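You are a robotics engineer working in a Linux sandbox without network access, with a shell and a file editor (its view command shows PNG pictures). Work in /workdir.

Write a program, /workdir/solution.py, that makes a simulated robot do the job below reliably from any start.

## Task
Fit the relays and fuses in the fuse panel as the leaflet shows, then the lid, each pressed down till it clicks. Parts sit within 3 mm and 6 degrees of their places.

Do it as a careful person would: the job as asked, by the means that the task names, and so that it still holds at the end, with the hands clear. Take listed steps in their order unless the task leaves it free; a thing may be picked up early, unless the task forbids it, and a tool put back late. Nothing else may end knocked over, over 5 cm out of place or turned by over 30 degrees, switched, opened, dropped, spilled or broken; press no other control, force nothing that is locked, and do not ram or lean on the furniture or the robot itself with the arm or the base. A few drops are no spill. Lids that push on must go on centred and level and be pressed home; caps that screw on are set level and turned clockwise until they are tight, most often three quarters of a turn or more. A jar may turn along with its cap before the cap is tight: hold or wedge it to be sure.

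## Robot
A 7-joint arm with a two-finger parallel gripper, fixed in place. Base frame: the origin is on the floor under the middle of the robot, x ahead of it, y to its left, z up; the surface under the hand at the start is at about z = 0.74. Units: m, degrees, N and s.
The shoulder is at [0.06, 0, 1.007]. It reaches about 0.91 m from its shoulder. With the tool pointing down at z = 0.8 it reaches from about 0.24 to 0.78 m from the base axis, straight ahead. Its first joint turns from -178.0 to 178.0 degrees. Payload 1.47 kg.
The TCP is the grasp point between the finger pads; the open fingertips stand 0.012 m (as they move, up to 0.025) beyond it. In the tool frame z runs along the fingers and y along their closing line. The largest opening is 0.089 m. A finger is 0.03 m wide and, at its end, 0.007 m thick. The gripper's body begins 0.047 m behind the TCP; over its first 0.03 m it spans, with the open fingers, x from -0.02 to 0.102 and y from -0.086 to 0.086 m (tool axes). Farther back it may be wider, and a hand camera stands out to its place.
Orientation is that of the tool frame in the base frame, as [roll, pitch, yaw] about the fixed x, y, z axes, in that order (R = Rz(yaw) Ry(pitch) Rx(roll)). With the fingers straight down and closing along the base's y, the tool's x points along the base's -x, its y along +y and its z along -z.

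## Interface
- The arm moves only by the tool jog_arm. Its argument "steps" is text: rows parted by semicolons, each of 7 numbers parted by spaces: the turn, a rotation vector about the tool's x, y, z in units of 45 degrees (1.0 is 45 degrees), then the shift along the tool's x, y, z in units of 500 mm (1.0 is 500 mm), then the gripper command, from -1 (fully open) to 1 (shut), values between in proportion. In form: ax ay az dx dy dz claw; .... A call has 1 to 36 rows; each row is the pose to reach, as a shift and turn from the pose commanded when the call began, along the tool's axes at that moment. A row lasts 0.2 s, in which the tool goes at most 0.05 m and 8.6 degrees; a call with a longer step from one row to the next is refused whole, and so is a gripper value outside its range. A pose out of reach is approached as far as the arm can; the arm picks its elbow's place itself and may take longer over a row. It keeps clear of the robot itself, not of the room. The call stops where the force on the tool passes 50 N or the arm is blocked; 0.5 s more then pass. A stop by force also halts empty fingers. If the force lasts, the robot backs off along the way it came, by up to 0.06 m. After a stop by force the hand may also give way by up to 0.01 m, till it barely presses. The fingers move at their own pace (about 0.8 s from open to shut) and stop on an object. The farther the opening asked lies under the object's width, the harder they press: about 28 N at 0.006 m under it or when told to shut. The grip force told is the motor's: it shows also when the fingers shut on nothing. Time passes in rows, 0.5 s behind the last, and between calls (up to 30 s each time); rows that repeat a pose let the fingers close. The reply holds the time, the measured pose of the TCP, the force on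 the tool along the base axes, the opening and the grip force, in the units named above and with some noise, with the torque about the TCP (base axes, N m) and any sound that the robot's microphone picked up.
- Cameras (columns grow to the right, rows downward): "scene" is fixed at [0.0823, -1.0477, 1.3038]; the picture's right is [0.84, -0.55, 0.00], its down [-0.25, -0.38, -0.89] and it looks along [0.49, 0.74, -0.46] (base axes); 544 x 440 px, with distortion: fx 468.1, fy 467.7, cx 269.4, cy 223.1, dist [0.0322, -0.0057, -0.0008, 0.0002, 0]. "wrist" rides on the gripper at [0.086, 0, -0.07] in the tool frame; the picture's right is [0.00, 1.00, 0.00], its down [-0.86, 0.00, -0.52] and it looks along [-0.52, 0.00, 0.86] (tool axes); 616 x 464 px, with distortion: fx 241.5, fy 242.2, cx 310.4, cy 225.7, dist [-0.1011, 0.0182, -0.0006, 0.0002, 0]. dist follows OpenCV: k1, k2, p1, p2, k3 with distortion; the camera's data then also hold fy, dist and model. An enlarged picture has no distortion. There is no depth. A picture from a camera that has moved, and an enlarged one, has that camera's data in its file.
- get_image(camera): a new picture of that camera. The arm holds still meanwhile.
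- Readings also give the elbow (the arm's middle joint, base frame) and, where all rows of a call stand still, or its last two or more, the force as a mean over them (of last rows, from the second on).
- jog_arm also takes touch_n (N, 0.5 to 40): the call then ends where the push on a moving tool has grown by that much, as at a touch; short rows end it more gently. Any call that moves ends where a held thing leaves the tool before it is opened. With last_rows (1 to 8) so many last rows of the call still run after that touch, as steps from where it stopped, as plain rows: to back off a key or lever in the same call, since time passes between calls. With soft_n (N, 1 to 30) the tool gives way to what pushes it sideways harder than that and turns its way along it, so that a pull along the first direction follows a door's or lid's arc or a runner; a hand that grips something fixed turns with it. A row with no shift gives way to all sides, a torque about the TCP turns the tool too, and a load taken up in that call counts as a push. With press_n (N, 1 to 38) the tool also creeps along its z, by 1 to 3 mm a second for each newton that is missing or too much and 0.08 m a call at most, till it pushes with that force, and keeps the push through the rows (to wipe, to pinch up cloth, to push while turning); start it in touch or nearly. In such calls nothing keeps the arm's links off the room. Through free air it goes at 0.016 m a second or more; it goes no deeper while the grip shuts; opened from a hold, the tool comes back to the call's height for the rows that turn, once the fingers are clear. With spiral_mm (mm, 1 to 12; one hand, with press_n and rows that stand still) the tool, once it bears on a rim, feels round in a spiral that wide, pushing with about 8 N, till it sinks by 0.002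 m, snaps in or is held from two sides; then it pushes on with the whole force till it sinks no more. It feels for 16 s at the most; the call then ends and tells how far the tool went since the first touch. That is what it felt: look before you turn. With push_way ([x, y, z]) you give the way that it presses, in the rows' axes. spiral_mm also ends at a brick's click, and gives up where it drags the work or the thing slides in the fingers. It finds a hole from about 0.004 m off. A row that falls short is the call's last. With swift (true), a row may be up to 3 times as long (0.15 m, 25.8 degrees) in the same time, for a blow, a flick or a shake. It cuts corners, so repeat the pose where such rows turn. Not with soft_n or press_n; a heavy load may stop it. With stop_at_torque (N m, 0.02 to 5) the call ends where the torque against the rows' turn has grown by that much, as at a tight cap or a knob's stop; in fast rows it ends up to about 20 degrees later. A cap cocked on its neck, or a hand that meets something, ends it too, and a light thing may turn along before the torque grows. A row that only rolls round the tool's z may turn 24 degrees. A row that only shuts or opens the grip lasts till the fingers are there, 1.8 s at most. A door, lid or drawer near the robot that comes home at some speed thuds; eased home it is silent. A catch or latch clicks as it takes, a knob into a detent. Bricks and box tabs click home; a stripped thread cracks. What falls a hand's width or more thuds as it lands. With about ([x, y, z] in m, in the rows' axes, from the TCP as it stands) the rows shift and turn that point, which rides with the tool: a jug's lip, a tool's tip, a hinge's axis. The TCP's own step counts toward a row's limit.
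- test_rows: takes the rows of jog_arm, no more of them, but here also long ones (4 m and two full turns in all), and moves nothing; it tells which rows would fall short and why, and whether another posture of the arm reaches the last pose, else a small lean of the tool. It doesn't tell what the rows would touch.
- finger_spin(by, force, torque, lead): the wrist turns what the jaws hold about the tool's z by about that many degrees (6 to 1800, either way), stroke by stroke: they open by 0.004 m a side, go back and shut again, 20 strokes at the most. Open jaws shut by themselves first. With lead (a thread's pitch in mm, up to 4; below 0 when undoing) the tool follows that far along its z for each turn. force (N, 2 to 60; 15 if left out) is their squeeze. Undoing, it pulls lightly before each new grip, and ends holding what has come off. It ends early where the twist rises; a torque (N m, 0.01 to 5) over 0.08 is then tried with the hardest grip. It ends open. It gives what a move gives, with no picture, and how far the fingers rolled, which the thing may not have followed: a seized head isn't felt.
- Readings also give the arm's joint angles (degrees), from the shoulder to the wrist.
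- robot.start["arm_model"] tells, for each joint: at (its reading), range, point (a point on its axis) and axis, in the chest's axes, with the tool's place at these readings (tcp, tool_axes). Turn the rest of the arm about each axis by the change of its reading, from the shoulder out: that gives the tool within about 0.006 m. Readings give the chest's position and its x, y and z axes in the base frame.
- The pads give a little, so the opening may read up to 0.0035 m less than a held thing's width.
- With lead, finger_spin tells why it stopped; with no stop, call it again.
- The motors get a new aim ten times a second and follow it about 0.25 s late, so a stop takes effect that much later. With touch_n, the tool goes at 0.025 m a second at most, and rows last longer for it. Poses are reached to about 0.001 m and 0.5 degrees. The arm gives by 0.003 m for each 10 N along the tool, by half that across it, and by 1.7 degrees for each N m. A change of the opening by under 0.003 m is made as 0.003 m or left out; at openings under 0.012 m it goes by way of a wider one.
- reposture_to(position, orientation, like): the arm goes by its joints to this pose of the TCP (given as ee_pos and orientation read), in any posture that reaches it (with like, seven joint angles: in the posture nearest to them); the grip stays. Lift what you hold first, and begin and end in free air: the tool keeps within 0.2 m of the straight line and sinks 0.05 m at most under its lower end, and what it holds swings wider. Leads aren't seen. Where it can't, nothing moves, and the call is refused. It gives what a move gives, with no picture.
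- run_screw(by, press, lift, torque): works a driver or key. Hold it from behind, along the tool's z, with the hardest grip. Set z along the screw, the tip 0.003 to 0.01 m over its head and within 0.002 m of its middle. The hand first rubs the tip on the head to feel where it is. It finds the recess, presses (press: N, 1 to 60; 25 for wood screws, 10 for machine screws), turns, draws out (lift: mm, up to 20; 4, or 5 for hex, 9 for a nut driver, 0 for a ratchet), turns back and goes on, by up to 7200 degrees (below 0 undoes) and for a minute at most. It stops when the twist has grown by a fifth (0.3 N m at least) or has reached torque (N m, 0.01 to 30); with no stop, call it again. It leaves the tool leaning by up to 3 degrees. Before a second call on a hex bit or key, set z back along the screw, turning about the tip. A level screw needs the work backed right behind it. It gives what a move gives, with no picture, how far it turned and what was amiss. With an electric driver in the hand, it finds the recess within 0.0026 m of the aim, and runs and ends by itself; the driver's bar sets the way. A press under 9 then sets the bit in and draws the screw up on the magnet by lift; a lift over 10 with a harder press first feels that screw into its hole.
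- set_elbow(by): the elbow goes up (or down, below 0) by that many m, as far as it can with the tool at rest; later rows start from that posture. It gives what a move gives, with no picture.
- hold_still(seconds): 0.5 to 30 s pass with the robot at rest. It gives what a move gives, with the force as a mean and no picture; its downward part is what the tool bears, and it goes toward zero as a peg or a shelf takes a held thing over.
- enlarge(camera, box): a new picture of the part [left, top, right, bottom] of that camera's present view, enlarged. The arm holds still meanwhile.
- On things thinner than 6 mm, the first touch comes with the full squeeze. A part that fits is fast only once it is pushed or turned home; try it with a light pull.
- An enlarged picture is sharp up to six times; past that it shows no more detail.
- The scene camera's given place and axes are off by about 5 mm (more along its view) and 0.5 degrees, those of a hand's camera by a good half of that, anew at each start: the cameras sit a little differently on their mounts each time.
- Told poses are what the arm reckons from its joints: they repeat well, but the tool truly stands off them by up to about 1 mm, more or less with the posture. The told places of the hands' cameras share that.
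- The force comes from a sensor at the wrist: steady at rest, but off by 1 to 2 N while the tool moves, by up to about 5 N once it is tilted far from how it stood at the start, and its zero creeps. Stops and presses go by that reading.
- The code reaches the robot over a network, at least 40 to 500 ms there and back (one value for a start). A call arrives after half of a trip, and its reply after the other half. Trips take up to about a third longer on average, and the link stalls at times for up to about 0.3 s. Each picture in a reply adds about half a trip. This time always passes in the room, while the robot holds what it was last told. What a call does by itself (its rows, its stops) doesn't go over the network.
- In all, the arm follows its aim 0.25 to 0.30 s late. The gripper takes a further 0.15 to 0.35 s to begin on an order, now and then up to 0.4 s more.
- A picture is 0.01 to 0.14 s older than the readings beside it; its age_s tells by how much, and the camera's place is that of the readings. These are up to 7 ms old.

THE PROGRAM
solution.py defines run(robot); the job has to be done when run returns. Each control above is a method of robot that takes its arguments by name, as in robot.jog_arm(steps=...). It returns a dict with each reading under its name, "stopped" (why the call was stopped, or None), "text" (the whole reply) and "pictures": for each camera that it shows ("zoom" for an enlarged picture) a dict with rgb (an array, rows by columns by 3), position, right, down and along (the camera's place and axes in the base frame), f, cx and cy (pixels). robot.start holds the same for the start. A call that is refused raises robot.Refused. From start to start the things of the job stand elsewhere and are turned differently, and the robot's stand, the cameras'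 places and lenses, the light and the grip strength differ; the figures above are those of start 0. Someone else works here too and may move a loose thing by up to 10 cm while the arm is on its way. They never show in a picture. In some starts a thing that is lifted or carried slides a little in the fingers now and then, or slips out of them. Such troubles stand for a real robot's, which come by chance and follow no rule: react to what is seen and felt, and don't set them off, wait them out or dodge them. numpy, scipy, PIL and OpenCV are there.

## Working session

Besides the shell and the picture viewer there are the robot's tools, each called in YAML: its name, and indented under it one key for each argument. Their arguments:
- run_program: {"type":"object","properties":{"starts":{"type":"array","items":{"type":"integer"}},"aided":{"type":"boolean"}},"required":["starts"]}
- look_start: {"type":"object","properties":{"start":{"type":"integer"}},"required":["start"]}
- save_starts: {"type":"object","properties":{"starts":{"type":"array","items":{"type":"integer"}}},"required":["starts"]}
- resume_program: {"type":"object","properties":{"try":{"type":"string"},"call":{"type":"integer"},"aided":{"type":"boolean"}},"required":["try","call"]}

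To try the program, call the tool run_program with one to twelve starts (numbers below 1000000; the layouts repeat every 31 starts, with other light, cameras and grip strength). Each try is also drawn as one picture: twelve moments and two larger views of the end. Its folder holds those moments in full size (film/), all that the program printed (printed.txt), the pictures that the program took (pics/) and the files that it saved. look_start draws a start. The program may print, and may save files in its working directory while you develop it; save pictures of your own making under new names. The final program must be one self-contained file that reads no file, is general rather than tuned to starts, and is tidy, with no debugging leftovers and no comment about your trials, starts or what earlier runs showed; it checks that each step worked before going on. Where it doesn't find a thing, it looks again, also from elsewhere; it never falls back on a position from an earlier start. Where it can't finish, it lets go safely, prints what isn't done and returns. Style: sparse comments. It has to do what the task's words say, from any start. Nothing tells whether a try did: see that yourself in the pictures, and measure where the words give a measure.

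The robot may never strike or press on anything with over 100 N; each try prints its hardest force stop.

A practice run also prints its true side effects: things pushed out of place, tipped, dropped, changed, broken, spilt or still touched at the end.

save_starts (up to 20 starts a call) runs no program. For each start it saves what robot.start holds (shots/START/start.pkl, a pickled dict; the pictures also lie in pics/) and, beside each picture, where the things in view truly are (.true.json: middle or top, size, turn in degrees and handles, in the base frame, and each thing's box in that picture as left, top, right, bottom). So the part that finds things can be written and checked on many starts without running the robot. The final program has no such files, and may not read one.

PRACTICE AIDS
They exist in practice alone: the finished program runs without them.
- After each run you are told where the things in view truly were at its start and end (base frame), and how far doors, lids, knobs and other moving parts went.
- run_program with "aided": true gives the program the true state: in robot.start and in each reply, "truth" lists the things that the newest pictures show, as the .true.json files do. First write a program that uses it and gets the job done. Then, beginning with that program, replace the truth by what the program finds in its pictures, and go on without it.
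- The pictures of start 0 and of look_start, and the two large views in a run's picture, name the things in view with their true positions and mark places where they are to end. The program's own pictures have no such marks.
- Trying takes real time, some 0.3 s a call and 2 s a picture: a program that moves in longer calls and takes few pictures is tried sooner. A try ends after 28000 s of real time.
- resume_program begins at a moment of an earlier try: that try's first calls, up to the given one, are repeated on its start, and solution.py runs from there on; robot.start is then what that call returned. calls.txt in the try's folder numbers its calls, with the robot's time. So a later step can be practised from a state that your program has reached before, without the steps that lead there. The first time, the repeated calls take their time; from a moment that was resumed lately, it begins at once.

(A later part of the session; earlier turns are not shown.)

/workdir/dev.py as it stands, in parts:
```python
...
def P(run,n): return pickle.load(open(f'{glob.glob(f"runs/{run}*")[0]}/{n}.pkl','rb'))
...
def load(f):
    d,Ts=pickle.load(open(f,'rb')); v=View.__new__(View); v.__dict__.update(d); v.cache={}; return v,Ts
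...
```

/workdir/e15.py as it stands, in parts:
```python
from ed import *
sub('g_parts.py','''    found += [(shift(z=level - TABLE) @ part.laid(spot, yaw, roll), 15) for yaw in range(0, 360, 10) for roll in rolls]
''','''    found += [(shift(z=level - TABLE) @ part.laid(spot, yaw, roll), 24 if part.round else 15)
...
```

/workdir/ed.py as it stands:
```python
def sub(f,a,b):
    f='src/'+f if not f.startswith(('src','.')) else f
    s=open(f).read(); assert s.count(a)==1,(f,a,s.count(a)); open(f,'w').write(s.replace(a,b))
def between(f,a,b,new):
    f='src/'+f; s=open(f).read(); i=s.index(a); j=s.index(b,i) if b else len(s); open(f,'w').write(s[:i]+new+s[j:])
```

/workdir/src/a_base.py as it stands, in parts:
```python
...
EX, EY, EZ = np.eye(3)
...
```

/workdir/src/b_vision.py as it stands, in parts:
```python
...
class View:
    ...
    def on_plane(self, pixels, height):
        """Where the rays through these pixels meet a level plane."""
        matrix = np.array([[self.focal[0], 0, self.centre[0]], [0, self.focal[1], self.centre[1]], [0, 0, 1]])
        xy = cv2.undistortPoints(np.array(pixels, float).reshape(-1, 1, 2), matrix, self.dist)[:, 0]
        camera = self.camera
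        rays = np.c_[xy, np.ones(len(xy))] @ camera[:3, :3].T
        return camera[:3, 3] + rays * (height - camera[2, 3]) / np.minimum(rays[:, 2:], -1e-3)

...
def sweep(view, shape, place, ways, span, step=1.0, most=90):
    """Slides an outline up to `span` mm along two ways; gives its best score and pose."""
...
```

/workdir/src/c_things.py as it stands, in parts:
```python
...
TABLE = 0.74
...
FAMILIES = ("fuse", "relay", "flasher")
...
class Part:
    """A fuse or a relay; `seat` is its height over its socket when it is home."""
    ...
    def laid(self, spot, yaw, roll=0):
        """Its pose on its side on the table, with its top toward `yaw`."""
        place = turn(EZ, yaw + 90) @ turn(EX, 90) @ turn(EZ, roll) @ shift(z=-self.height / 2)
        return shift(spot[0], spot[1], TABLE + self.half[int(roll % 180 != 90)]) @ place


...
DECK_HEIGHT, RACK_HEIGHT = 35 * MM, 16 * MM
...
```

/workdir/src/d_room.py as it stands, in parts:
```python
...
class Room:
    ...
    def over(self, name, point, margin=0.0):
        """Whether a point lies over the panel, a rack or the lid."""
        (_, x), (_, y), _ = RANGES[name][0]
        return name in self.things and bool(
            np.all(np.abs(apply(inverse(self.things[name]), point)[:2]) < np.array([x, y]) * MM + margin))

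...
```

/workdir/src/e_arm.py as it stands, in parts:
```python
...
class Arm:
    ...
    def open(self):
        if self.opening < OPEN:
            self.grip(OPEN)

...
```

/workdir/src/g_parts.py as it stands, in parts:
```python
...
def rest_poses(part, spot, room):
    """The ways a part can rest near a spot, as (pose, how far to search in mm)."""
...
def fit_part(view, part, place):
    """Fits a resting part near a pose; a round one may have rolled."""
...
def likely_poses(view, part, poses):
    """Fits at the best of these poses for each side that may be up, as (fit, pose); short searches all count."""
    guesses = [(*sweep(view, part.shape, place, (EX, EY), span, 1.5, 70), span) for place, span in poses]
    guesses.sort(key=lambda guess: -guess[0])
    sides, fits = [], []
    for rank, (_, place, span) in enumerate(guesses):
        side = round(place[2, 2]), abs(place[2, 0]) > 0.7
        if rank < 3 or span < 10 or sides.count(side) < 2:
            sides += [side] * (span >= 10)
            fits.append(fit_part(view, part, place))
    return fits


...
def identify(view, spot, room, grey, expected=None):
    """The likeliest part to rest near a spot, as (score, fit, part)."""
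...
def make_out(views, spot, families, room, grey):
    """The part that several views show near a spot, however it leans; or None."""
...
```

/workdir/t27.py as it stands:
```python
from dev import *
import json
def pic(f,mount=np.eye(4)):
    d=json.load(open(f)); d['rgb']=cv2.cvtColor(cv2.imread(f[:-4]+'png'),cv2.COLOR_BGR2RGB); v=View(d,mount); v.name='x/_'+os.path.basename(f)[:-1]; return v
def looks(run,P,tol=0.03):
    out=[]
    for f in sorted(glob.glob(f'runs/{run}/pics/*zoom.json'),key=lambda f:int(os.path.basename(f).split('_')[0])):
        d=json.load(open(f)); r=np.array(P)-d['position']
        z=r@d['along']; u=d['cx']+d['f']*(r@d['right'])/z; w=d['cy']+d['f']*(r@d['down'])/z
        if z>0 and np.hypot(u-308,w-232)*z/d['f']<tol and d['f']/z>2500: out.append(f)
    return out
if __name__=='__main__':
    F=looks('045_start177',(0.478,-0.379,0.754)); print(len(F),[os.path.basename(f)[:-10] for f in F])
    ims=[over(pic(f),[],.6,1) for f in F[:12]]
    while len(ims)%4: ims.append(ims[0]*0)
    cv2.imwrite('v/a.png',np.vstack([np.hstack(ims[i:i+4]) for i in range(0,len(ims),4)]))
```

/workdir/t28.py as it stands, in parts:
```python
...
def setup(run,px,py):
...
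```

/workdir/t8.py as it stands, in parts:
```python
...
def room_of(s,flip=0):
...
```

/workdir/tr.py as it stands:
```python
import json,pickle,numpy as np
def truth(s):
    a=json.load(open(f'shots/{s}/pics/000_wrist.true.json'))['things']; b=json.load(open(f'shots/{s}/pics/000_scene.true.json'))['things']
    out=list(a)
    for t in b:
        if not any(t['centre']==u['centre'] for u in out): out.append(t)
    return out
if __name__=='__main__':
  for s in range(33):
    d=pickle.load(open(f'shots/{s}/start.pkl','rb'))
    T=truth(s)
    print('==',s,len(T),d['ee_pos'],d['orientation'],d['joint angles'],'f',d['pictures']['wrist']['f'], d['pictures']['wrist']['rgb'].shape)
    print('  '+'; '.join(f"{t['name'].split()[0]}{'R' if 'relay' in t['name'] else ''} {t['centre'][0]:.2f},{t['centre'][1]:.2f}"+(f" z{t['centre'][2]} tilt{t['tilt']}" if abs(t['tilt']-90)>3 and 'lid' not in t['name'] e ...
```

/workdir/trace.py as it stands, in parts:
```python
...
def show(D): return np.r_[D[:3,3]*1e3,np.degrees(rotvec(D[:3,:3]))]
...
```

```bash
cd /workdir; python3 - <<'EOF'
import pickle,numpy as np
A=pickle.load(open('id_new.pkl','rb'))
print(len(A))
print([a for a in A if a[2] is None])
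B=[a for a in A if a[2] is not None]
for a in B:
    if a[1]!=a[2] or a[6]>3 or a[4]<0.75: print(a[0],a[1],a[2],' '.join('%.2f'%x for x in a[3:11]),a[11])
for k in sorted({a[1] for a in B}):
    X=np.array([a[7:11] for a in B if a[1]==k and a[2]==k]); X[:,0]=(X[:,0]+30)%360-30
    print(k,len(X),X.min(0).round(2),X.max(0).round(2))
EOF
grep -n "HUES" src/c_things.py src/a_base.py src/b_vision.py | head
```

```text
323
[('037_start102', 'nosetup', None), ('037_start105', 'orange', None), ('037_start105', 'white', None), ('037_start108', 'yellow', None), ('038_start109', 'yellow', None), ('044_start135', 'orange', None)]
037_start105 yellow yellow 69.22 0.98 8.98 11.65 48.30 0.69 1.38 1.01 096_zoom.json
037_start105 orange orange 62.40 0.91 15.16 13.21 20.81 0.62 1.21 1.21 079_zoom.json
037_start105 green green 70.13 0.96 14.32 11.16 135.26 0.63 0.66 0.86 109_zoom.json
037_start105 yellow yellow 58.42 0.88 7.20 13.57 49.69 0.80 1.23 1.15 098_zoom.json
037_start105 red blue 72.58 0.97 23.54 26.73 -139.69 0.79 0.77 1.14 088_zoom.json
037_start105 green green 54.54 0.89 11.06 12.98 129.41 0.49 0.90 0.94 093_zoom.json
037_start105 yellow yellow 67.92 0.97 15.29 13.23 51.86 0.91 0.99 1.01 076_zoom.json
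037_start105 black black 71.59 0.96 16.26 11.59 -66.56 0.02 0.73 0.99 083_zoom.json
037_start105 purple purple 85.85 0.95 10.29 11.61 -96.61 0.49 0.90 0.98 086_zoom.json
037_start108 blue blue 66.67 0.96 11.89 13.67 -139.68 0.75 0.75 1.00 095_zoom.json
037_start108 orange orange 69.04 1.00 11.76 15.49 20.89 0.63 1.25 1.09 110_zoom.json
037_start108 green green 63.88 0.94 17.68 13.97 132.56 0.50 0.92 1.05 097_zoom.json
037_start108 yellow flasher -7.55 0.57 13.67 11.80 -174.30 0.00 0.63 1.08 081_zoom.json
037_start108 red red 65.81 0.99 13.62 15.82 1.20 0.81 0.71 0.99 122_zoom.json
037_start108 green green 72.08 0.97 14.39 16.28 131.95 0.55 0.74 0.96 117_zoom.json
037_start108 yellow yellow 3.95 0.46 19.32 31.92 59.23 0.37 0.81 1.45 107_zoom.json
037_start108 orange orange 64.15 0.93 12.61 12.57 24.31 0.80 1.00 1.06 120_zoom.json
037_start108 black black 78.72 0.96 13.70 12.09 -98.71 0.04 0.39 1.05 102_zoom.json
037_start108 white white 73.80 0.89 11.85 7.84 -151.98 0.04 1.89 1.01 105_zoom.json
037_start108 purple purple 70.47 0.90 7.99 10.95 -96.50 0.49 0.93 1.03 087_zoom.json
037_start108 flasher flasher 76.10 0.94 13.63 3.09 -135.02 0.06 1.22 2.74 114_zoom.json
037_start116 blue blue 59.32 0.93 5.78 11.56 -136.82 0.60 0.99 0.98 084_zoom.json
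037_start116 yellow yellow 63.61 0.97 6.80 12.08 48.09 0.65 1.43 1.03 075_zoom.json
037_start116 orange orange 48.60 0.82 8.17 12.65 21.68 0.67 1.13 1.23 087_zoom.json
037_start116 green green 67.87 0.97 16.74 11.94 133.74 0.57 0.71 0.98 096_zoom.json
037_start116 yellow yellow 74.90 0.99 13.73 12.48 50.25 0.88 1.02 0.99 072_zoom.json
037_start116 red red 75.53 0.99 13.10 11.60 0.19 0.74 0.67 0.94 094_zoom.json
037_start116 yellow yellow 63.49 0.97 13.95 12.19 50.16 0.88 1.04 1.01 101_zoom.json
037_start116 orange orange 69.56 0.98 6.81 13.06 24.09 0.83 0.94 1.00 092_zoom.json
037_start116 black black 67.87 0.97 12.88 11.21 -112.20 0.05 0.49 0.98 089_zoom.json
037_start116 white white 82.84 0.94 9.10 11.04 -141.69 0.03 1.68 1.03 104_zoom.json
037_start116 purple purple 80.19 0.92 15.86 11.76 -95.51 0.47 0.96 1.00 066_zoom.json
037_start120 blue blue 68.57 0.97 15.46 13.18 -135.99 0.61 1.11 1.08 080_zoom.json
037_start120 yellow yellow 57.55 0.87 10.73 13.36 49.52 0.88 1.14 1.09 097_zoom.json
037_start120 orange orange 73.83 0.98 8.58 12.46 22.56 0.79 0.98 1.11 099_zoom.json
037_start120 green green 67.99 0.97 14.56 11.96 135.06 0.64 0.62 0.90 104_zoom.json
037_start120 yellow yellow 75.02 1.00 11.67 13.40 49.76 0.90 1.05 1.02 089_zoom.json
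037_start120 red red 70.91 0.96 7.52 13.23 0.00 0.69 0.80 1.21 124_zoom.json
037_start120 green green 69.52 0.95 16.13 12.34 134.69 0.65 0.61 1.01 102_zoom.json
037_start120 yellow yellow 66.86 0.96 8.25 13.70 49.71 0.88 1.14 1.11 117_zoom.json
037_start120 orange orange 62.30 0.94 10.78 12.38 25.04 0.88 0.91 0.98 106_zoom.json
037_start120 black black 85.93 0.96 7.49 10.65 -88.39 0.04 0.54 1.06 076_zoom.json
037_start120 white white 81.25 0.97 12.01 11.24 -122.08 0.02 1.82 1.06 094_zoom.json
037_start120 purple purple 69.23 0.96 8.87 8.91 -94.78 0.49 0.95 1.02 084_zoom.json
037_start120 flasher black 10.62 0.54 13.10 13.01 26.16 0.11 0.91 1.33 112_zoom.json
037_start123 blue blue 70.11 0.95 21.62 13.78 -137.20 0.69 0.86 0.93 073_zoom.json
037_start123 yellow yellow 66.44 0.98 12.23 10.77 48.10 0.71 1.28 1.09 085_zoom.json
037_start123 orange orange 66.63 0.98 9.07 11.12 25.67 0.89 1.12 0.94 108_zoom.json
037_start123 green green 62.94 0.92 15.27 12.97 132.32 0.61 0.63 0.91 101_zoom.json
037_start123 yellow yellow 62.71 0.92 12.66 11.62 45.65 0.56 1.42 1.10 091_zoom.json
037_start123 red red 56.78 0.87 8.69 12.20 -1.15 0.54 1.11 0.93 106_zoom.json
037_start123 green green 70.34 0.96 3.88 12.24 131.78 0.49 0.83 1.12 098_zoom.json
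037_start123 yellow yellow 74.09 0.98 12.84 13.16 49.70 0.88 1.08 0.94 103_zoom.json
037_start123 orange orange 62.60 0.96 13.28 11.30 21.11 0.73 1.26 0.96 083_zoom.json
037_start123 black black 66.94 0.95 10.69 11.44 -113.49 0.03 0.44 0.96 069_zoom.json
037_start123 white white 67.19 0.98 9.37 11.02 -163.65 0.01 1.75 1.01 078_zoom.json
037_start123 purple purple 63.25 0.85 13.60 11.26 -95.14 0.47 1.11 1.05 096_zoom.json
038_start103 blue blue 72.03 0.96 12.04 12.17 -140.18 0.79 0.81 1.03 076_zoom.json
038_start103 yellow yellow 74.20 0.99 11.75 12.54 48.14 0.63 1.37 1.06 096_zoom.json
038_start103 orange orange 74.54 0.99 11.62 13.10 23.94 0.81 0.95 0.95 074_zoom.json
038_start103 green green 68.81 0.94 12.12 12.14 133.85 0.55 0.71 1.12 081_zoom.json
038_start103 yellow yellow 61.99 0.95 13.19 13.08 48.88 0.73 1.36 1.03 100_zoom.json
038_start103 red red 64.96 0.94 10.15 12.51 -0.79 0.63 0.98 1.02 098_zoom.json
038_start103 green green 50.39 0.84 14.03 12.71 133.00 0.45 0.96 1.10 091_zoom.json
038_start103 yellow yellow 63.36 0.96 13.82 12.79 49.34 0.75 1.23 0.94 069_zoom.json
038_start103 orange orange 66.20 0.97 13.40 11.87 21.92 0.76 1.00 1.04 079_zoom.json
038_start103 black black 80.25 0.98 8.10 10.51 -110.01 0.05 0.50 1.06 066_zoom.json
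038_start103 white white 93.86 1.00 14.26 9.96 -155.57 0.03 1.73 1.00 087_zoom.json
038_start103 purple purple 63.21 0.88 9.15 11.59 -95.39 0.48 0.94 1.03 064_zoom.json
038_start106 blue blue 71.08 0.96 5.88 11.39 -140.81 0.79 0.68 1.02 079_zoom.json
038_start106 yellow yellow 63.60 0.97 10.97 11.58 49.45 0.96 0.99 0.99 087_zoom.json
038_start106 orange orange 63.61 0.95 15.24 13.76 19.29 0.60 1.27 0.94 094_zoom.json
038_start106 green green 54.00 0.85 8.95 13.34 133.98 0.43 0.99 0.99 110_zoom.json
038_start106 yellow yellow 60.51 0.92 9.35 12.65 49.42 0.86 1.06 1.15 084_zoom.json
038_start106 red red 74.03 0.99 7.41 11.66 0.85 0.80 0.64 1.01 092_zoom.json
038_start106 green green 54.40 0.87 15.87 13.37 131.85 0.64 0.62 0.86 089_zoom.json
038_start106 yellow yellow 58.46 0.93 6.47 12.41 49.24 0.90 1.08 1.03 076_zoom.json
038_start106 orange orange 66.91 0.96 10.22 11.01 19.01 0.60 1.34 1.11 097_zoom.json
038_start106 black black 71.34 0.96 8.46 9.95 -126.41 0.05 0.44 1.03 071_zoom.json
038_start106 white white 83.53 0.97 18.87 11.35 -149.52 0.02 1.65 1.02 101_zoom.json
038_start106 purple purple 74.32 0.88 12.51 11.17 -95.10 0.46 0.98 0.99 082_zoom.json
038_start109 blue blue 61.30 0.93 11.63 12.53 -139.82 0.76 0.77 0.98 084_zoom.json
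038_start109 yellow yellow 73.31 0.98 10.54 12.19 48.15 0.80 1.18 1.04 086_zoom.json
038_start109 orange orange 75.99 0.99 14.82 12.89 22.72 0.80 1.05 0.97 076_zoom.json
038_start109 green green 59.44 0.94 12.39 12.93 131.43 0.58 0.70 1.03 101_zoom.json
038_start109 yellow yellow 74.83 0.99 10.28 11.89 47.31 0.75 1.35 0.96 089_zoom.json
038_start109 red red 61.96 0.96 10.28 13.00 -0.61 0.60 1.02 1.06 081_zoom.json
038_start109 green green 59.90 0.91 13.95 12.29 131.08 0.62 0.63 0.90 094_zoom.json
038_start109 orange orange 66.68 0.95 16.05 12.71 19.76 0.66 1.20 1.15 074_zoom.json
038_start109 black black 79.23 0.91 9.24 11.40 -124.59 0.06 0.57 1.06 068_zoom.json
038_start109 white white 68.55 0.97 14.50 10.33 -113.79 0.01 1.89 1.03 098_zoom.json
038_start109 purple purple 74.40 0.93 11.01 11.59 -95.61 0.50 0.89 1.06 096_zoom.json
038_start112 blue blue 65.57 0.95 17.90 12.44 -139.72 0.78 0.75 0.96 082_zoom.json
038_start112 yellow yellow 67.62 0.98 8.48 12.05 47.33 0.69 1.39 0.96 087_zoom.json
038_start112 orange orange 63.06 0.97 13.11 11.94 24.36 0.86 0.97 1.02 084_zoom.json
038_start112 green green 69.42 0.97 13.14 13.60 129.59 0.51 0.82 1.11 098_zoom.json
038_start112 yellow yellow 64.12 0.97 15.68 12.99 49.63 0.90 1.00 0.95 079_zoom.json
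038_start112 red red 66.39 0.96 9.16 12.43 0.63 0.67 0.89 1.07 092_zoom.json
038_start112 green green 69.37 0.94 12.74 12.86 133.66 0.61 0.66 1.11 107_zoom.json
038_start112 yellow yellow 72.76 0.98 15.91 11.80 49.71 0.90 1.00 1.01 077_zoom.json
038_start112 orange orange 65.69 0.97 15.85 12.64 25.53 0.87 0.92 0.93 089_zoom.json
038_start112 black black 57.57 0.86 14.31 10.85 -5.35 0.03 0.62 0.97 070_zoom.json
038_start112 white white 87.38 0.97 13.89 10.98 -3.39 0.00 1.72 0.99 094_zoom.json
038_start112 purple purple 74.75 0.93 9.57 12.11 -91.27 0.47 0.94 1.04 067_zoom.json
038_start115 blue blue 63.62 0.96 15.08 13.73 -138.47 0.70 1.05 1.09 084_zoom.json
038_start115 yellow yellow 62.41 0.94 15.89 12.73 49.44 0.88 1.22 1.01 089_zoom.json
038_start115 orange orange 75.10 0.99 14.30 11.69 25.29 0.87 1.07 0.98 086_zoom.json
038_start115 green green 66.50 0.96 15.35 12.29 131.52 0.59 0.79 1.04 099_zoom.json
038_start115 yellow yellow 69.54 0.98 8.84 12.95 48.77 0.83 1.46 0.99 094_zoom.json
038_start115 red red 63.29 0.95 14.25 13.05 0.27 0.70 0.93 1.14 096_zoom.json
038_start115 green green 67.29 0.97 12.94 13.10 130.86 0.60 0.79 1.03 091_zoom.json
038_start115 yellow yellow 71.12 1.00 12.17 13.42 48.83 0.82 1.47 1.03 101_zoom.json
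038_start115 orange orange 69.29 0.98 18.44 12.27 25.25 0.86 1.12 1.01 104_zoom.json
038_start115 black black 71.81 0.92 10.13 10.73 -79.13 0.03 0.53 1.03 075_zoom.json
038_start115 white white 82.19 0.98 7.18 10.05 -122.49 0.02 2.06 1.00 109_zoom.json
038_start115 purple purple 85.48 0.96 14.19 10.27 -95.18 0.52 0.91 1.00 080_zoom.json
044_start135 blue blue 67.88 0.93 16.79 11.99 -137.45 0.61 1.02 1.05 095_zoom.json
044_start135 yellow yellow 64.87 0.98 11.35 12.79 46.71 0.68 1.29 0.94 108_zoom.json
044_start135 orange orange 69.09 0.98 16.85 12.03 25.63 0.89 0.91 0.90 105_zoom.json
044_start135 green green 62.05 0.92 8.14 12.70 133.39 0.57 0.69 1.13 115_zoom.json
044_start135 yellow yellow 71.98 0.96 16.37 11.81 48.35 0.81 1.11 0.97 090_zoom.json
044_start135 red red 72.66 0.98 18.32 12.99 0.04 0.74 0.73 1.11 079_zoom.json
044_start135 green green 53.03 0.86 11.83 11.92 132.41 0.45 1.00 1.11 093_zoom.json
044_start135 yellow yellow 64.82 0.96 13.91 13.43 49.03 0.72 1.47 0.97 103_zoom.json
044_start135 black black 68.95 0.97 16.59 10.17 -102.48 0.05 0.47 0.98 100_zoom.json
044_start135 white white 86.36 0.96 6.99 11.38 -108.14 0.02 1.72 1.08 118_zoom.json
044_start135 purple purple 61.27 0.86 13.59 11.42 -93.81 0.50 0.90 0.98 085_zoom.json
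038_start119 blue blue 64.27 0.94 10.78 11.54 -137.48 0.65 0.94 1.19 085_zoom.json
038_start119 yellow yellow 72.69 0.97 11.40 12.71 49.16 0.79 1.12 1.04 087_zoom.json
038_start119 orange orange 63.93 0.97 8.28 12.78 20.80 0.68 1.28 1.08 095_zoom.json
038_start119 green green 69.16 0.95 16.04 13.77 132.89 0.58 0.71 1.10 100_zoom.json
038_start119 yellow yellow 67.66 0.98 15.80 13.34 48.83 0.78 1.13 0.96 102_zoom.json
038_start119 red red 64.93 0.99 7.66 12.54 0.91 0.81 0.68 0.87 104_zoom.json
038_start119 green green 67.62 0.94 19.75 12.25 133.39 0.64 0.63 0.88 082_zoom.json
038_start119 yellow yellow 62.99 0.94 10.41 11.85 50.12 0.85 1.10 1.02 077_zoom.json
038_start119 orange orange 66.04 1.00 8.30 12.51 24.74 0.86 1.01 0.98 090_zoom.json
038_start119 black black 61.96 0.92 15.47 11.08 -120.91 0.05 0.51 0.90 092_zoom.json
038_start119 white white 69.08 0.97 4.29 9.94 -139.17 0.02 1.65 1.11 097_zoom.json
038_start119 purple purple 77.19 0.92 12.71 10.58 -95.29 0.49 0.94 0.98 071_zoom.json
044_start138 blue blue 63.73 0.93 13.26 12.41 -138.85 0.71 0.96 0.98 087_zoom.json
044_start138 yellow yellow 71.44 1.00 9.86 12.31 49.25 0.85 1.18 1.00 072_zoom.json
044_start138 orange orange 63.31 0.94 7.57 12.95 22.21 0.78 1.16 0.98 116_zoom.json
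044_start138 green green 67.18 0.96 10.29 12.07 132.23 0.60 0.68 1.02 109_zoom.json
044_start138 yellow yellow 65.37 0.98 10.83 12.77 49.40 0.86 1.17 0.98 075_zoom.json
044_start138 red red 71.14 0.97 13.83 12.13 0.73 0.79 0.76 1.15 111_zoom.json
044_start138 green green 55.41 0.88 9.84 12.40 132.16 0.60 0.73 0.96 121_zoom.json
044_start138 yellow yellow 68.71 0.98 10.42 13.42 48.04 0.80 1.24 1.05 114_zoom.json
044_start138 orange orange 64.89 0.98 17.48 12.42 24.40 0.87 1.09 1.06 089_zoom.json
044_start138 black black 64.79 0.92 16.58 11.00 -115.02 0.04 0.67 0.95 078_zoom.json
044_start138 white white 71.21 0.98 17.15 10.56 -150.55 0.00 1.84 1.01 081_zoom.json
044_start138 purple purple 77.74 0.94 10.02 11.40 -95.29 0.52 0.93 0.98 083_zoom.json
044_start144 blue blue 61.22 0.92 9.50 13.15 -137.63 0.64 1.04 0.94 100_zoom.json
044_start144 yellow yellow 66.21 0.97 14.47 13.03 49.75 0.84 1.03 1.01 074_zoom.json
044_start144 orange orange 70.28 0.98 15.23 12.18 22.48 0.76 0.96 0.99 085_zoom.json
044_start144 green green 58.96 0.89 9.05 14.02 132.36 0.50 0.83 1.19 113_zoom.json
044_start144 yellow yellow 66.31 0.97 12.23 11.33 48.81 0.78 1.14 0.97 111_zoom.json
044_start144 red red 64.09 0.96 3.82 11.62 -0.68 0.60 0.91 0.88 095_zoom.json
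044_start144 green green 69.67 0.97 13.45 12.45 131.33 0.49 0.85 1.12 109_zoom.json
044_start144 yellow yellow 71.60 0.99 11.10 10.89 49.22 0.81 1.08 0.98 083_zoom.json
044_start144 orange orange 63.09 0.96 11.88 12.70 20.04 0.65 1.24 0.93 098_zoom.json
044_start144 black black 70.13 0.96 12.68 12.10 -96.24 0.05 0.52 0.95 090_zoom.json
044_start144 white white 79.85 0.96 10.02 10.36 -156.56 0.02 1.75 0.99 106_zoom.json
044_start144 purple purple 67.52 0.96 13.36 10.19 -95.24 0.52 0.87 1.01 079_zoom.json
044_start144 flasher flasher 2.63 0.43 19.86 14.40 -152.67 0.02 1.66 1.79 157_zoom.json
044_start149 blue blue 62.89 0.92 15.40 13.72 -139.47 0.70 0.91 0.96 093_zoom.json
044_start149 yellow yellow 62.67 0.94 5.34 10.20 49.70 0.83 1.09 1.03 075_zoom.json
044_start149 green green 65.70 0.94 5.23 11.35 132.03 0.53 0.77 1.13 111_zoom.json
044_start149 yellow yellow 69.08 0.98 12.08 13.65 48.23 0.71 1.35 1.02 103_zoom.json
044_start149 red red 61.87 0.93 9.08 10.99 -0.15 0.62 0.96 1.12 113_zoom.json
044_start149 green green 54.52 0.86 13.05 13.07 130.84 0.48 0.86 1.01 116_zoom.json
044_start149 yellow yellow 65.85 0.99 15.24 14.95 50.09 0.88 1.16 1.01 106_zoom.json
044_start149 orange orange 73.36 0.98 11.61 14.68 21.72 0.73 0.99 1.07 090_zoom.json
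044_start149 black black 74.35 0.92 9.80 10.73 -103.31 0.04 0.49 0.96 100_zoom.json
044_start149 white white 85.33 0.95 4.78 8.89 -157.71 0.04 1.72 1.01 084_zoom.json
044_start149 black black 84.73 0.95 12.87 9.33 -105.29 0.05 0.50 1.00 081_zoom.json
044_start149 purple purple 66.02 0.95 16.20 11.94 -94.04 0.50 0.89 0.99 097_zoom.json
044_start149 flasher flasher 51.36 0.75 14.03 1.65 164.09 0.01 1.15 2.47 128_zoom.json
044_start152 blue blue 52.40 0.84 13.63 12.78 -138.09 0.65 1.03 1.07 113_zoom.json
044_start152 yellow yellow 71.52 0.98 17.93 12.59 49.75 0.90 0.98 0.89 108_zoom.json
044_start152 orange orange 67.92 0.99 15.36 12.84 18.80 0.64 1.22 1.08 088_zoom.json
044_start152 green green 45.65 0.81 17.63 13.59 131.80 0.46 0.93 1.24 079_zoom.json
044_start152 yellow yellow 68.95 0.96 13.90 12.99 48.91 0.82 1.08 1.08 076_zoom.json
044_start152 red red 65.21 0.99 16.97 12.92 0.46 0.80 0.70 1.04 081_zoom.json
044_start152 green green 67.56 0.95 14.93 12.59 132.37 0.49 0.84 1.08 111_zoom.json
044_start152 yellow yellow 63.50 0.93 5.77 13.51 47.32 0.72 1.30 1.28 101_zoom.json
044_start152 orange orange 58.00 0.92 11.90 12.05 20.06 0.69 1.26 1.08 096_zoom.json
044_start152 black black 70.62 0.95 12.46 9.60 -114.97 0.05 0.51 0.96 106_zoom.json
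044_start152 white white 89.07 0.98 10.27 11.77 43.78 0.00 1.85 1.01 092_zoom.json
044_start152 purple purple 74.82 0.94 13.58 12.40 -95.48 0.48 0.91 1.02 085_zoom.json
044_start153 blue blue 73.37 0.98 10.88 13.24 -139.71 0.69 0.99 1.10 101_zoom.json
044_start153 yellow yellow 69.11 1.00 6.94 9.78 47.32 0.76 1.35 1.09 086_zoom.json
044_start153 orange orange 65.51 0.92 5.46 12.28 21.36 0.76 1.04 1.03 091_zoom.json
044_start153 green green 62.57 0.93 10.67 12.81 131.20 0.50 0.94 1.02 114_zoom.json
044_start153 yellow yellow 73.98 0.98 9.17 11.37 47.65 0.80 1.15 0.97 096_zoom.json
044_start153 red red 63.67 0.96 19.46 13.48 -0.65 0.64 1.02 1.05 104_zoom.json
044_start153 green green 58.67 0.88 13.84 12.70 131.84 0.49 0.89 1.04 111_zoom.json
044_start153 yellow yellow 65.74 0.99 12.72 12.15 48.21 0.88 1.27 1.01 094_zoom.json
044_start153 orange orange 69.23 0.99 7.80 11.25 20.31 0.71 1.23 1.07 106_zoom.json
044_start153 black black 71.53 0.90 7.11 11.28 -100.56 0.05 0.68 1.25 089_zoom.json
044_start153 purple purple 60.86 0.89 15.58 11.87 -95.36 0.52 0.88 1.01 081_zoom.json
045_start157 blue blue 62.37 0.89 14.15 12.65 -140.34 0.77 0.78 1.18 106_zoom.json
045_start157 yellow yellow 58.08 0.88 8.71 13.67 48.21 0.77 1.17 1.16 090_zoom.json
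045_start157 orange orange 59.16 0.92 16.46 13.40 19.46 0.68 1.13 1.11 088_zoom.json
045_start157 green green 60.49 0.92 6.32 11.81 133.18 0.48 0.93 0.96 111_zoom.json
045_start157 yellow yellow 64.77 0.96 13.34 11.91 49.29 0.88 0.97 1.05 080_zoom.json
045_start157 red red 61.60 0.91 10.68 12.47 -0.31 0.71 0.74 1.17 083_zoom.json
045_start157 green green 67.57 0.93 10.52 11.93 133.74 0.53 0.73 1.12 099_zoom.json
045_start157 yellow yellow 63.51 0.97 16.14 13.27 46.86 0.67 1.49 1.03 085_zoom.json
045_start157 orange orange 66.16 0.92 9.99 13.14 20.40 0.71 1.06 1.10 104_zoom.json
045_start157 black black 67.25 0.95 15.08 9.39 -128.90 0.08 0.50 1.00 101_zoom.json
045_start157 white white 73.98 0.94 8.50 11.83 -163.35 0.01 1.73 0.98 095_zoom.json
045_start157 purple purple 60.79 0.83 9.93 12.11 -96.69 0.50 0.83 1.01 093_zoom.json
045_start159 blue blue 73.35 0.98 12.17 12.58 -140.76 0.75 0.91 0.98 101_zoom.json
045_start159 yellow yellow 65.42 0.99 7.39 12.09 50.06 0.91 1.11 1.00 092_zoom.json
045_start159 orange orange 61.54 0.96 17.08 12.75 22.25 0.70 1.21 1.08 098_zoom.json
045_start159 green green 60.99 0.91 4.20 11.86 131.62 0.58 0.73 1.05 113_zoom.json
045_start159 yellow yellow 67.98 0.99 13.38 12.17 49.28 0.79 1.31 0.97 103_zoom.json
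045_start159 red red 63.12 0.95 9.48 12.58 0.95 0.79 0.71 1.02 083_zoom.json
045_start159 green green 64.49 0.96 15.71 12.51 131.96 0.61 0.68 1.02 081_zoom.json
045_start159 yellow yellow 70.52 0.99 12.36 12.26 52.00 0.88 1.15 1.00 120_zoom.json
045_start159 orange orange 53.10 0.84 8.05 9.55 22.27 0.79 1.14 1.09 118_zoom.json
045_start159 black black 49.35 0.82 13.25 10.97 -122.82 0.06 0.40 0.99 087_zoom.json
045_start159 white white 68.43 0.93 8.30 10.64 -131.37 0.02 1.71 1.01 110_zoom.json
045_start159 purple purple 64.39 0.96 9.50 10.68 -93.62 0.51 0.93 1.01 106_zoom.json
045_start160 blue blue 63.05 0.92 9.93 13.71 -139.50 0.76 0.89 1.04 081_zoom.json
045_start160 yellow yellow 66.89 0.99 16.57 12.13 49.39 0.83 1.38 1.07 094_zoom.json
045_start160 orange orange 67.17 0.99 11.57 13.54 25.29 0.86 0.95 1.00 069_zoom.json
045_start160 green green 55.14 0.87 12.87 11.67 133.38 0.65 0.66 1.04 086_zoom.json
045_start160 yellow yellow 61.86 0.94 17.52 13.86 48.64 0.75 1.25 1.11 096_zoom.json
045_start160 red red 66.97 0.98 10.31 11.47 0.98 0.81 0.66 1.03 117_zoom.json
045_start160 green green 72.08 0.97 13.09 12.97 133.17 0.61 0.74 0.94 084_zoom.json
045_start160 yellow yellow 67.59 0.97 14.21 11.39 50.06 0.87 1.11 0.98 091_zoom.json
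045_start160 orange orange 63.73 0.98 7.96 10.81 24.31 0.82 1.13 1.01 099_zoom.json
045_start160 black black 50.62 0.83 8.10 9.28 -124.35 0.03 0.48 1.24 119_zoom.json
045_start160 white white 70.69 0.97 14.20 10.06 -138.85 0.01 1.75 1.04 089_zoom.json
045_start160 black black 30.33 0.72 1.99 1.91 -121.44 0.04 0.40 1.13 076_zoom.json
045_start160 purple purple 71.34 0.91 9.73 11.90 -95.49 0.51 0.99 1.05 073_zoom.json
045_start162 blue blue 64.76 0.94 14.27 13.36 -136.04 0.59 1.08 1.04 094_zoom.json
045_start162 yellow yellow 66.63 0.95 7.69 13.71 49.20 0.77 1.10 1.04 099_zoom.json
045_start162 orange orange 54.11 0.84 7.49 13.26 20.78 0.65 1.13 1.22 107_zoom.json
045_start162 green green 64.05 0.95 8.16 11.41 134.56 0.60 0.67 0.95 078_zoom.json
045_start162 yellow yellow 65.18 0.98 14.76 12.19 49.87 0.87 1.05 0.97 104_zoom.json
045_start162 red red 60.39 0.94 11.20 11.78 -0.26 0.68 0.75 1.13 097_zoom.json
045_start162 green green 59.93 0.93 6.26 11.23 132.94 0.43 0.96 1.04 109_zoom.json
045_start162 yellow yellow 64.11 0.93 6.24 14.22 49.24 0.71 1.29 1.13 112_zoom.json
045_start162 orange orange 67.70 0.99 13.50 12.42 20.12 0.64 1.27 1.07 087_zoom.json
045_start162 black black 70.70 0.93 10.28 11.86 -120.25 0.06 0.51 0.95 090_zoom.json
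045_start162 white white 74.67 0.99 8.86 10.62 -157.16 0.02 1.66 1.00 114_zoom.json
045_start162 purple purple 76.19 0.94 9.14 11.81 -95.11 0.50 0.88 0.99 072_zoom.json
045_start176 blue blue 42.70 0.77 12.59 12.30 -141.21 0.76 0.81 1.13 085_zoom.json
045_start176 yellow yellow 63.08 0.90 10.72 11.97 49.76 0.91 0.98 1.16 092_zoom.json
045_start176 orange orange 71.76 0.98 11.92 12.31 20.92 0.72 1.11 0.91 100_zoom.json
045_start176 green green 51.80 0.85 15.65 12.49 133.35 0.41 1.08 1.05 087_zoom.json
045_start176 yellow yellow 57.82 0.92 10.40 13.06 49.35 0.88 1.06 1.05 080_zoom.json
045_start176 red red 63.04 0.95 12.86 12.72 -2.13 0.55 1.11 0.94 090_zoom.json
045_start176 green green 55.57 0.91 8.06 12.50 133.24 0.55 0.66 0.89 077_zoom.json
045_start176 yellow yellow 68.46 0.94 9.07 11.96 49.68 0.85 1.11 1.14 082_zoom.json
045_start176 orange orange 61.03 0.91 8.80 12.46 19.93 0.68 1.25 1.03 097_zoom.json
045_start176 black black 78.21 0.92 4.29 11.40 -128.46 0.07 0.58 1.11 105_zoom.json
045_start176 white white 89.97 0.98 8.21 10.80 -144.38 0.02 1.97 1.02 102_zoom.json
045_start176 purple purple 68.98 0.88 10.37 10.98 -97.93 0.48 0.89 1.04 071_zoom.json
045_start177 blue blue 64.14 0.96 16.53 12.99 -138.08 0.69 1.03 1.10 084_zoom.json
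045_start177 yellow yellow 62.37 0.93 10.32 10.95 49.39 0.84 1.19 1.02 089_zoom.json
045_start177 orange orange 66.57 0.96 15.70 12.23 24.94 0.86 0.98 0.94 082_zoom.json
045_start177 green green 67.01 0.96 14.55 11.11 132.75 0.56 0.80 1.07 104_zoom.json
045_start177 yellow yellow 69.82 0.99 6.40 11.48 48.84 0.80 1.38 1.01 087_zoom.json
045_start177 red red 62.81 0.94 14.53 13.04 -0.37 0.63 0.99 1.26 097_zoom.json
045_start177 green green 58.47 0.91 13.50 12.10 131.80 0.57 0.80 1.10 099_zoom.json
045_start177 yellow yellow 75.00 0.99 14.03 11.85 49.15 0.80 1.39 1.06 102_zoom.json
045_start177 orange orange 68.76 0.97 17.05 10.86 25.15 0.86 0.99 1.02 092_zoom.json
045_start177 black black 80.43 0.96 13.36 12.14 -112.11 0.05 0.57 0.99 074_zoom.json
045_start177 white white 82.13 0.99 14.29 12.50 -141.62 0.03 1.85 0.98 094_zoom.json
045_start177 purple purple 70.53 0.86 13.76 10.02 -97.32 0.50 0.95 1.00 079_zoom.json
045_start177 flasher black 11.33 0.54 12.94 11.80 82.73 0.01 0.86 1.06 107_zoom.json
black 46 [-5.35  0.02  0.36  0.84] [2.9344e+02 8.0000e-02 7.3000e-01 1.3500e+00]
blue 23 [218.79   0.59   0.68   0.93] [224.01   0.79   1.11   1.19]
flasher 21 [-8.25  0.    0.42  1.7 ] [2.5044e+02 1.6000e-01 1.6600e+00 4.9000e+00]
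green 46 [107.7    0.41   0.5    0.86] [135.26   0.65   1.08   1.24]
orange 44 [18.8   0.6   0.91  0.9 ] [25.67  0.89  1.34  1.23]
purple 23 [262.07   0.46   0.83   0.98] [268.73   0.52   1.11   1.06]
red 22 [-2.13  0.54  0.64  0.87] [1.2  0.81 1.11 1.26]
white 22 [-20.28   0.     1.65   0.98] [2.5186e+02 4.0000e-02 2.0600e+00 1.1100e+00]
yellow 66 [45.65  0.37  0.81  0.89] [59.23  0.96  1.49  1.45]
src/c_things.py:11:HUES = {"red": 0, "orange": 23, "yellow": 49, "green": 135, "blue": 222, "purple": 265}
```

```bash
cd /workdir; cat > t31.py <<'EOF'
from t28 import *
run='045_start177'; mount,room,grey=setup(run,.605,-.25)
F=looks(run,(0.478,-0.379,0.756))
def job(i):
    vs=[pic(f,mount) for f in F[i:i+4]]
    spot=vs[0].on_plane([(307.5,231.5)],TABLE+RACK_HEIGHT)[0]
    s,fit,p=identify(vs[0],spot,room,grey); out=[f'{i} one {s:.0f} {fit.support:.2f} {p.kind} {show(p.place)} mid {p.middle*1e3}']
    mid=tri([(v,(307.5,231.5)) for v in vs[1:]])
    for at in (mid,p.middle):
        q=make_out(vs[1:],at,FAMILIES[1:],room,grey)
        out.append(f'   at {at*1e3} -> '+(f'{q.kind} {show(q.place)} {q.middle*1e3}' if q else 'None'))
    if i==0: cv2.imwrite('v/a.png',np.hstack([over(v,[(q.kind,q.place)] if q else [],.7,1) for v in vs]))
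    return '\n'.join(out)
if __name__=='__main__':
    from multiprocessing import Pool
    print(len(F))
    with Pool(2) as P_:
        for r in P_.imap(job,range(0,16,4)): print(r)
EOF
export OPENBLAS_NUM_THREADS=1; time python3 t31.py 2>&1 | cut -c1-220 | tail -30
```

```text
36
0 one 11 0.54 black [ 471.74 -387.32  751.07   -0.05   -0.04  156.94] mid [ 471.73 -387.32  764.57]
   at [ 485.98 -360.48  753.73] -> flasher [ 480.53 -368.3   754.79   91.46  -18.96  -17.84] [ 474.21 -382.97  753.98]
   at [ 471.73 -387.32  764.57] -> flasher [ 480.53 -368.3   754.79   91.46  -18.96  -17.84] [ 474.21 -382.97  753.98]
4 one 32 0.57 flasher [ 478.8  -374.63  753.87  -92.63   -7.42  -44.76] mid [ 485.34 -360.02  753.93]
   at [ 485.71 -360.11  753.67] -> flasher [ 480.52 -368.28  754.74   91.39  -19.03  -17.86] [ 474.18 -382.95  753.94]
   at [ 485.34 -360.02  753.93] -> flasher [ 480.52 -368.28  754.74   91.39  -19.03  -17.86] [ 474.18 -382.95  753.94]
8 one 12 0.48 flasher [ 476.87 -373.8   753.8    19.31  112.97  111.3 ] mid [ 483.4  -359.19  753.84]
   at [ 485.97 -359.85  754.19] -> flasher [ 480.48 -368.3   754.87   91.49  -18.94  -17.88] [ 474.15 -382.98  754.06]
   at [ 483.4  -359.19  753.84] -> flasher [ 480.48 -368.3   754.87   91.49  -18.94  -17.88] [ 474.15 -382.98  754.06]
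12 one 22 0.52 flasher [ 472.99 -371.92  753.9   -91.85   -1.27  -37.58] mid [ 479.29 -357.22  753.99]
   at [ 485.24 -359.78  753.36] -> flasher [ 480.32 -368.23  754.85   91.4   -19.02  -17.84] [ 473.99 -382.9   754.05]
   at [ 479.29 -357.22  753.99] -> None
real	3m27.897s
user	6m24.824s
sys	0m0.446s
```

View /workdir/v/a.png

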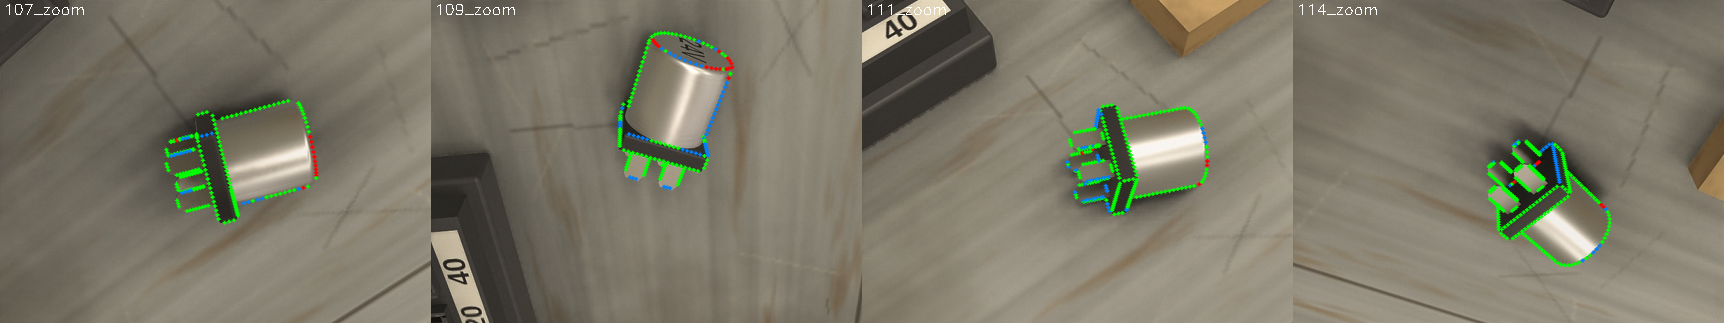

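```bash
cd /workdir; cat > t32.py <<'EOF'
from t28 import *
run='045_start177'; mount,room,grey=setup(run,.605,-.25)
F=looks(run,(0.478,-0.379,0.756))
v=pic(F[0],mount); spot=v.on_plane([(307.5,231.5)],TABLE+RACK_HEIGHT)[0]; print(spot*1e3)
blank=Part('flasher',None)
poses=rest_poses(blank,spot,room)
G=[(*sweep(v,blank.shape,pl,(EX,EY),span,1.5,70),span) for pl,span in poses]
G.sort(key=lambda g:-g[0])
for k,(s,pl,span) in enumerate(G[:12]):
    fit,q=fit_part(v,blank,pl); print(k,round(s,2),show(pl),'->',round(fit.evidence),round(fit.support,2),show(q))
vs=[pic(f,mount) for f in F[1:4]]
q=make_out(vs,np.array((.474,-.383,.754)),['flasher'],room,grey); print(show(q.place))
fit,pl=fit_part(v,q,q.place); print(fit.evidence,fit.support,show(pl)); print(sweep(v,q.shape,q.place,(EX,EY),5,1.5,70)[0])
EOF
export OPENBLAS_NUM_THREADS=1; time python3 t32.py 2>&1 | cut -c1-220 | tail -30; grep -n "def laid" -A12 src/c_things.py; grep -n "^def sweep" -A14 src/b_vision.py; grep -n "^def edge_scores" -A22 src/b_vision.py
```

```text
[ 480.58 -372.01  756.  ]
0 47.03 [ 472.1  -372.05  754.    -83.74  -58.63  -83.74] -> -18 0.3 [ 472.07 -371.46  753.93  -83.7   -59.35  -85.25]
1 41.66 [ 480.8  -381.77  754.    -76.58  -64.26  -76.58] -> -10 0.33 [ 480.56 -381.6   754.    -79.    -61.    -76.05]
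2 40.12 [ 478.58 -375.37  754.    -80.82  -80.82 -110.4 ] -> -7 0.36 [ 478.43 -374.42  753.99  -74.8   -85.34 -109.15]
3 37.63 [ 479.3  -389.27  754.    -85.86  -40.03  -54.34] -> -8 0.34 [ 478.63 -389.13  753.95  -83.98  -47.59  -63.27]
4 37.33 [ 484.58 -376.87  754.    -90.73  -52.38  -90.73] -> -4 0.37 [ 484.59 -377.21  754.02  -91.37  -46.72  -84.99]
5 35.88 [ 479.6  -375.05  754.    -71.2   -84.86 -104.09] -> 9 0.45 [ 479.14 -374.55  753.9   -72.31  -88.78 -110.94]
6 35.56 [ 478.1  -381.05  754.     20.53  116.4   116.4 ] -> -10 0.34 [ 478.21 -380.92  754.05   24.89  117.32  118.77]
7 34.79 [ 480.58 -385.51  772.     31.26  177.27    0.  ] -> 8 0.46 [ 480.9  -384.77  771.91   36.55  176.23    0.06]
8 32.18 [ 481.58 -382.87  754.    -94.64  -25.36  -69.28] -> -8 0.35 [ 481.59 -382.09  754.04  -94.23  -30.46  -73.25]
9 30.91 [ 470.6  -378.05  754.    -92.03   -8.05  -39.04] -> -6 0.37 [ 470.6  -377.7   754.01  -92.02   -4.    -37.14]
10 30.68 [ 465.8  -378.77  754.    -61.72  -88.15  -97.52] -> -8 0.36 [ 465.19 -377.73  753.99  -67.67  -80.61  -91.8 ]
11 30.27 [ 477.08 -373.87  754.     29.58  110.4   110.4 ] -> 9 0.46 [ 477.06 -373.86  753.94   20.6   112.69  110.98]
[ 480.53 -368.3   754.79   91.47  -18.96  -17.84]
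74.56203228294913 0.8611975076110135 [ 480.5  -368.22  754.76   91.6   -18.39  -18.67]
37.671723476901505
90:    def laid(self, spot, yaw, roll=0):
91-        """Its pose on its side on the table, with its top toward `yaw`."""
92-        place = turn(EZ, yaw + 90) @ turn(EX, 90) @ turn(EZ, roll) @ shift(z=-self.height / 2)
93-        return shift(spot[0], spot[1], TABLE + self.half[int(roll % 180 != 90)]) @ place
94-
95-
96-# The panel's frame: origin in the middle of its deck, x from the fuses to the relays.
97-DECK_HEIGHT, RACK_HEIGHT = 35 * MM, 16 * MM
98-FUSE_SOCKETS = [shift(-24 * MM, (88 - 22 * k) * MM) for k in range(9)]
99-RELAY_SOCKETS = [shift(27 * MM, (82 - 41 * k) * MM) for k in range(5)]
100-RACK_SLOTS = ([shift(-35 * MM, (72 - 36 * k) * MM) for k in range(5)]
101-              + [shift(35 * MM, (54 - 36 * k) * MM) for k in range(4)])
102-RACK_PAIRS = [shift(0, 60 * k * MM) for k in range(-2, 3)]
267:def sweep(view, shape, place, ways, span, step=1.0, most=90):
268-    """Slides an outline up to `span` mm along two ways; gives its best score and pose."""
269-    ticks = np.arange(-span, span + step / 2, step)
270-    offsets = np.stack(np.meshgrid(ticks, ticks), -1).reshape(-1, 2)
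271-    scores = edge_scores(view, shape, place, ways, offsets, step, most)
272-    if not scores.any():
273-        return 0.0, place
274-    return scores.max(), shift(*(offsets[scores.argmax()] * MM) @ np.asarray(ways)) @ place
275-
276-
277-class Fit:
278-    """Fits parameters so that outlines lie on picture edges.
279-
280-    `scene(x)` lists (view, shape, pose) for the parameters x, which start at zero;
281-    `spread` is how far each of them is believed to stray.
250:def edge_scores(view, shape, place, ways, offsets, step, most):
251-    """How well an outline lies on edges when it is slid by these offsets, in mm along two ways."""
252-    line = Outline(view, shape, place)
253-    if len(line.points) < 12:
254-        return np.zeros(len(offsets))
255-    some = np.linspace(0, len(line.points) - 1, min(most, len(line.points))).astype(int)
256-    points, pixels, across = apply(place, line.points[some]), line.pixels[some], line.across[some]
257-    rates = np.stack([view.project(points + MM * np.asarray(way)) - pixels for way in ways], 1)
258-    spots = pixels[:, None] + offsets @ rates
259-    colour, columns, rows = (view.colours(spots, image) for image in view.slopes(0.6 * step * np.median(line.scale)))
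260-    ax, ay = across.T.astype(np.float32)[:, :, None, None]
261-    fall = -(columns * ax + rows * ay)
262-    strength = np.linalg.norm(fall, axis=2) * agreement(fall, colour, line.tints[some].astype(np.float32))
263-    strength = np.maximum(strength - np.linalg.norm(columns * ay - rows * ax, axis=2), 0) * view.heeded(spots)
264-    return line.weights[some] @ (strength / (strength + 6) - 0.25) * len(line.points) / len(some)
265-
266-
267-def sweep(view, shape, place, ways, span, step=1.0, most=90):
268-    """Slides an outline up to `span` mm along two ways; gives its best score and pose."""
269-    ticks = np.arange(-span, span + step / 2, step)
270-    offsets = np.stack(np.meshgrid(ticks, ticks), -1).reshape(-1, 2)
271-    scores = edge_scores(view, shape, place, ways, offsets, step, most)
272-    if not scores.any():
real	0m14.959s
user	0m14.725s
sys	0m0.238s
```

```bash
cd /workdir; cat > t33.py <<'EOF'
from t28 import *
from t8 import room_of
import time
def job(run):
    s=int(run.split('start')[1])%31; R=room_of(s); P=R.things['panel']
    mount,room,grey=setup(run,*P[:2,3]); t=[t for t in R.parts if t.kind=='flasher'][0]
    F=looks(run,t.middle,.022); v=pic(F[0],mount); spot=v.on_plane([(307.5,231.5)],TABLE+RACK_HEIGHT)[0]
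    blank=Part('flasher',None); out=[run]
    for step in (30,15):
        t0=time.time()
        poses=[(blank.laid(spot,yaw,roll),24) for yaw in range(0,360,10) for roll in range(0,180,step)]
        G=[(*sweep(v,blank.shape,pl,(EX,EY),span,1.5,70),span) for pl,span in poses]
        G.sort(key=lambda g:-g[0]); t1=time.time()
        r=[fit_part(v,blank,pl)[0] for s,pl,span in G[:80]]
        out.append(f'  {step} sweep {t1-t0:.1f}s fits {time.time()-t1:.1f}s '+str([(k,round(f.evidence),round(f.support,2)) for k,f in enumerate(r) if f.support>.65]))
    return '\n'.join(out)
if __name__=='__main__':
    from multiprocessing import Pool
    with Pool(2) as P_:
        for r in P_.imap(job,['045_start177','037_start120','044_start144','044_start149']): print(r)
EOF
export OPENBLAS_NUM_THREADS=1; time python3 t33.py 2>&1 | cut -c1-260 | tail -30
```

```text
045_start177
  30 sweep 2.2s fits 1.0s [(23, 54, np.float64(0.75))]
  15 sweep 4.3s fits 1.0s [(44, 54, np.float64(0.75)), (58, 51, np.float64(0.73)), (72, 53, np.float64(0.74))]
037_start120
  30 sweep 2.2s fits 1.0s [(4, 57, np.float64(0.84)), (13, 53, np.float64(0.81)), (20, 35, np.float64(0.67)), (37, 35, np.float64(0.68))]
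  15 sweep 4.3s fits 1.0s [(3, 54, np.float64(0.82)), (10, 57, np.float64(0.84)), (20, 55, np.float64(0.82)), (30, 53, np.float64(0.81)), (40, 35, np.float64(0.67)), (71, 35, np.float64(0.68))]
044_start144
  30 sweep 2.1s fits 1.0s [(6, 58, np.float64(0.85)), (10, 58, np.float64(0.85)), (23, 43, np.float64(0.74)), (32, 64, np.float64(0.88))]
  15 sweep 4.3s fits 1.0s [(8, 57, np.float64(0.84)), (9, 55, np.float64(0.82)), (14, 58, np.float64(0.85)), (23, 58, np.float64(0.85)), (31, 36, np.float64(0.68)), (43, 43, np.float64(0.74)), (70, 64, np.float64(0.88))]
044_start149
  30 sweep 2.2s fits 1.0s [(2, 51, np.float64(0.74)), (6, 45, np.float64(0.7))]
  15 sweep 4.4s fits 0.9s [(2, 51, np.float64(0.74)), (10, 45, np.float64(0.7))]
real	0m19.416s
user	0m36.980s
sys	0m0.775s
```

```bash
cd /workdir; cat > e16.py <<'EOF'
from ed import *
sub('g_parts.py','''        if rank < 3 or span < 10 or sides.count(side) < 2:''','''        if rank < (60 if part.round else 10) or span < 10 or sides.count(side) < 2:''')
EOF
python3 e16.py; cat > t34.py <<'EOF'
import pickle,numpy as np,sys
A={(a[0],a[-1]):a for a in pickle.load(open('id_new.pkl','rb')) if a[2] is not None}
B={(a[0],a[-1]):a for a in pickle.load(open('id_new2.pkl','rb')) if a[2] is not None}
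print(len(A),len(B))
for k,b in B.items():
    a=A[k]
    if b[1]!=b[2] or a[2]!=b[2] or b[4]<.75 or abs(a[6]-b[6])>1.5: print(k,b[1],'|',a[2],'%.0f %.2f %.1f'%(a[3],a[4],a[6]),'|',b[2],'%.0f %.2f %.1f'%(b[3],b[4],b[6]))
EOF
export OPENBLAS_NUM_THREADS=1; python3 t30.py id_new2.pkl; python3 t34.py | head -40
```

```text
Still running in the background as job /tmp/bash_jobs.1000/b2311dc9b603 (pid 11564).
```

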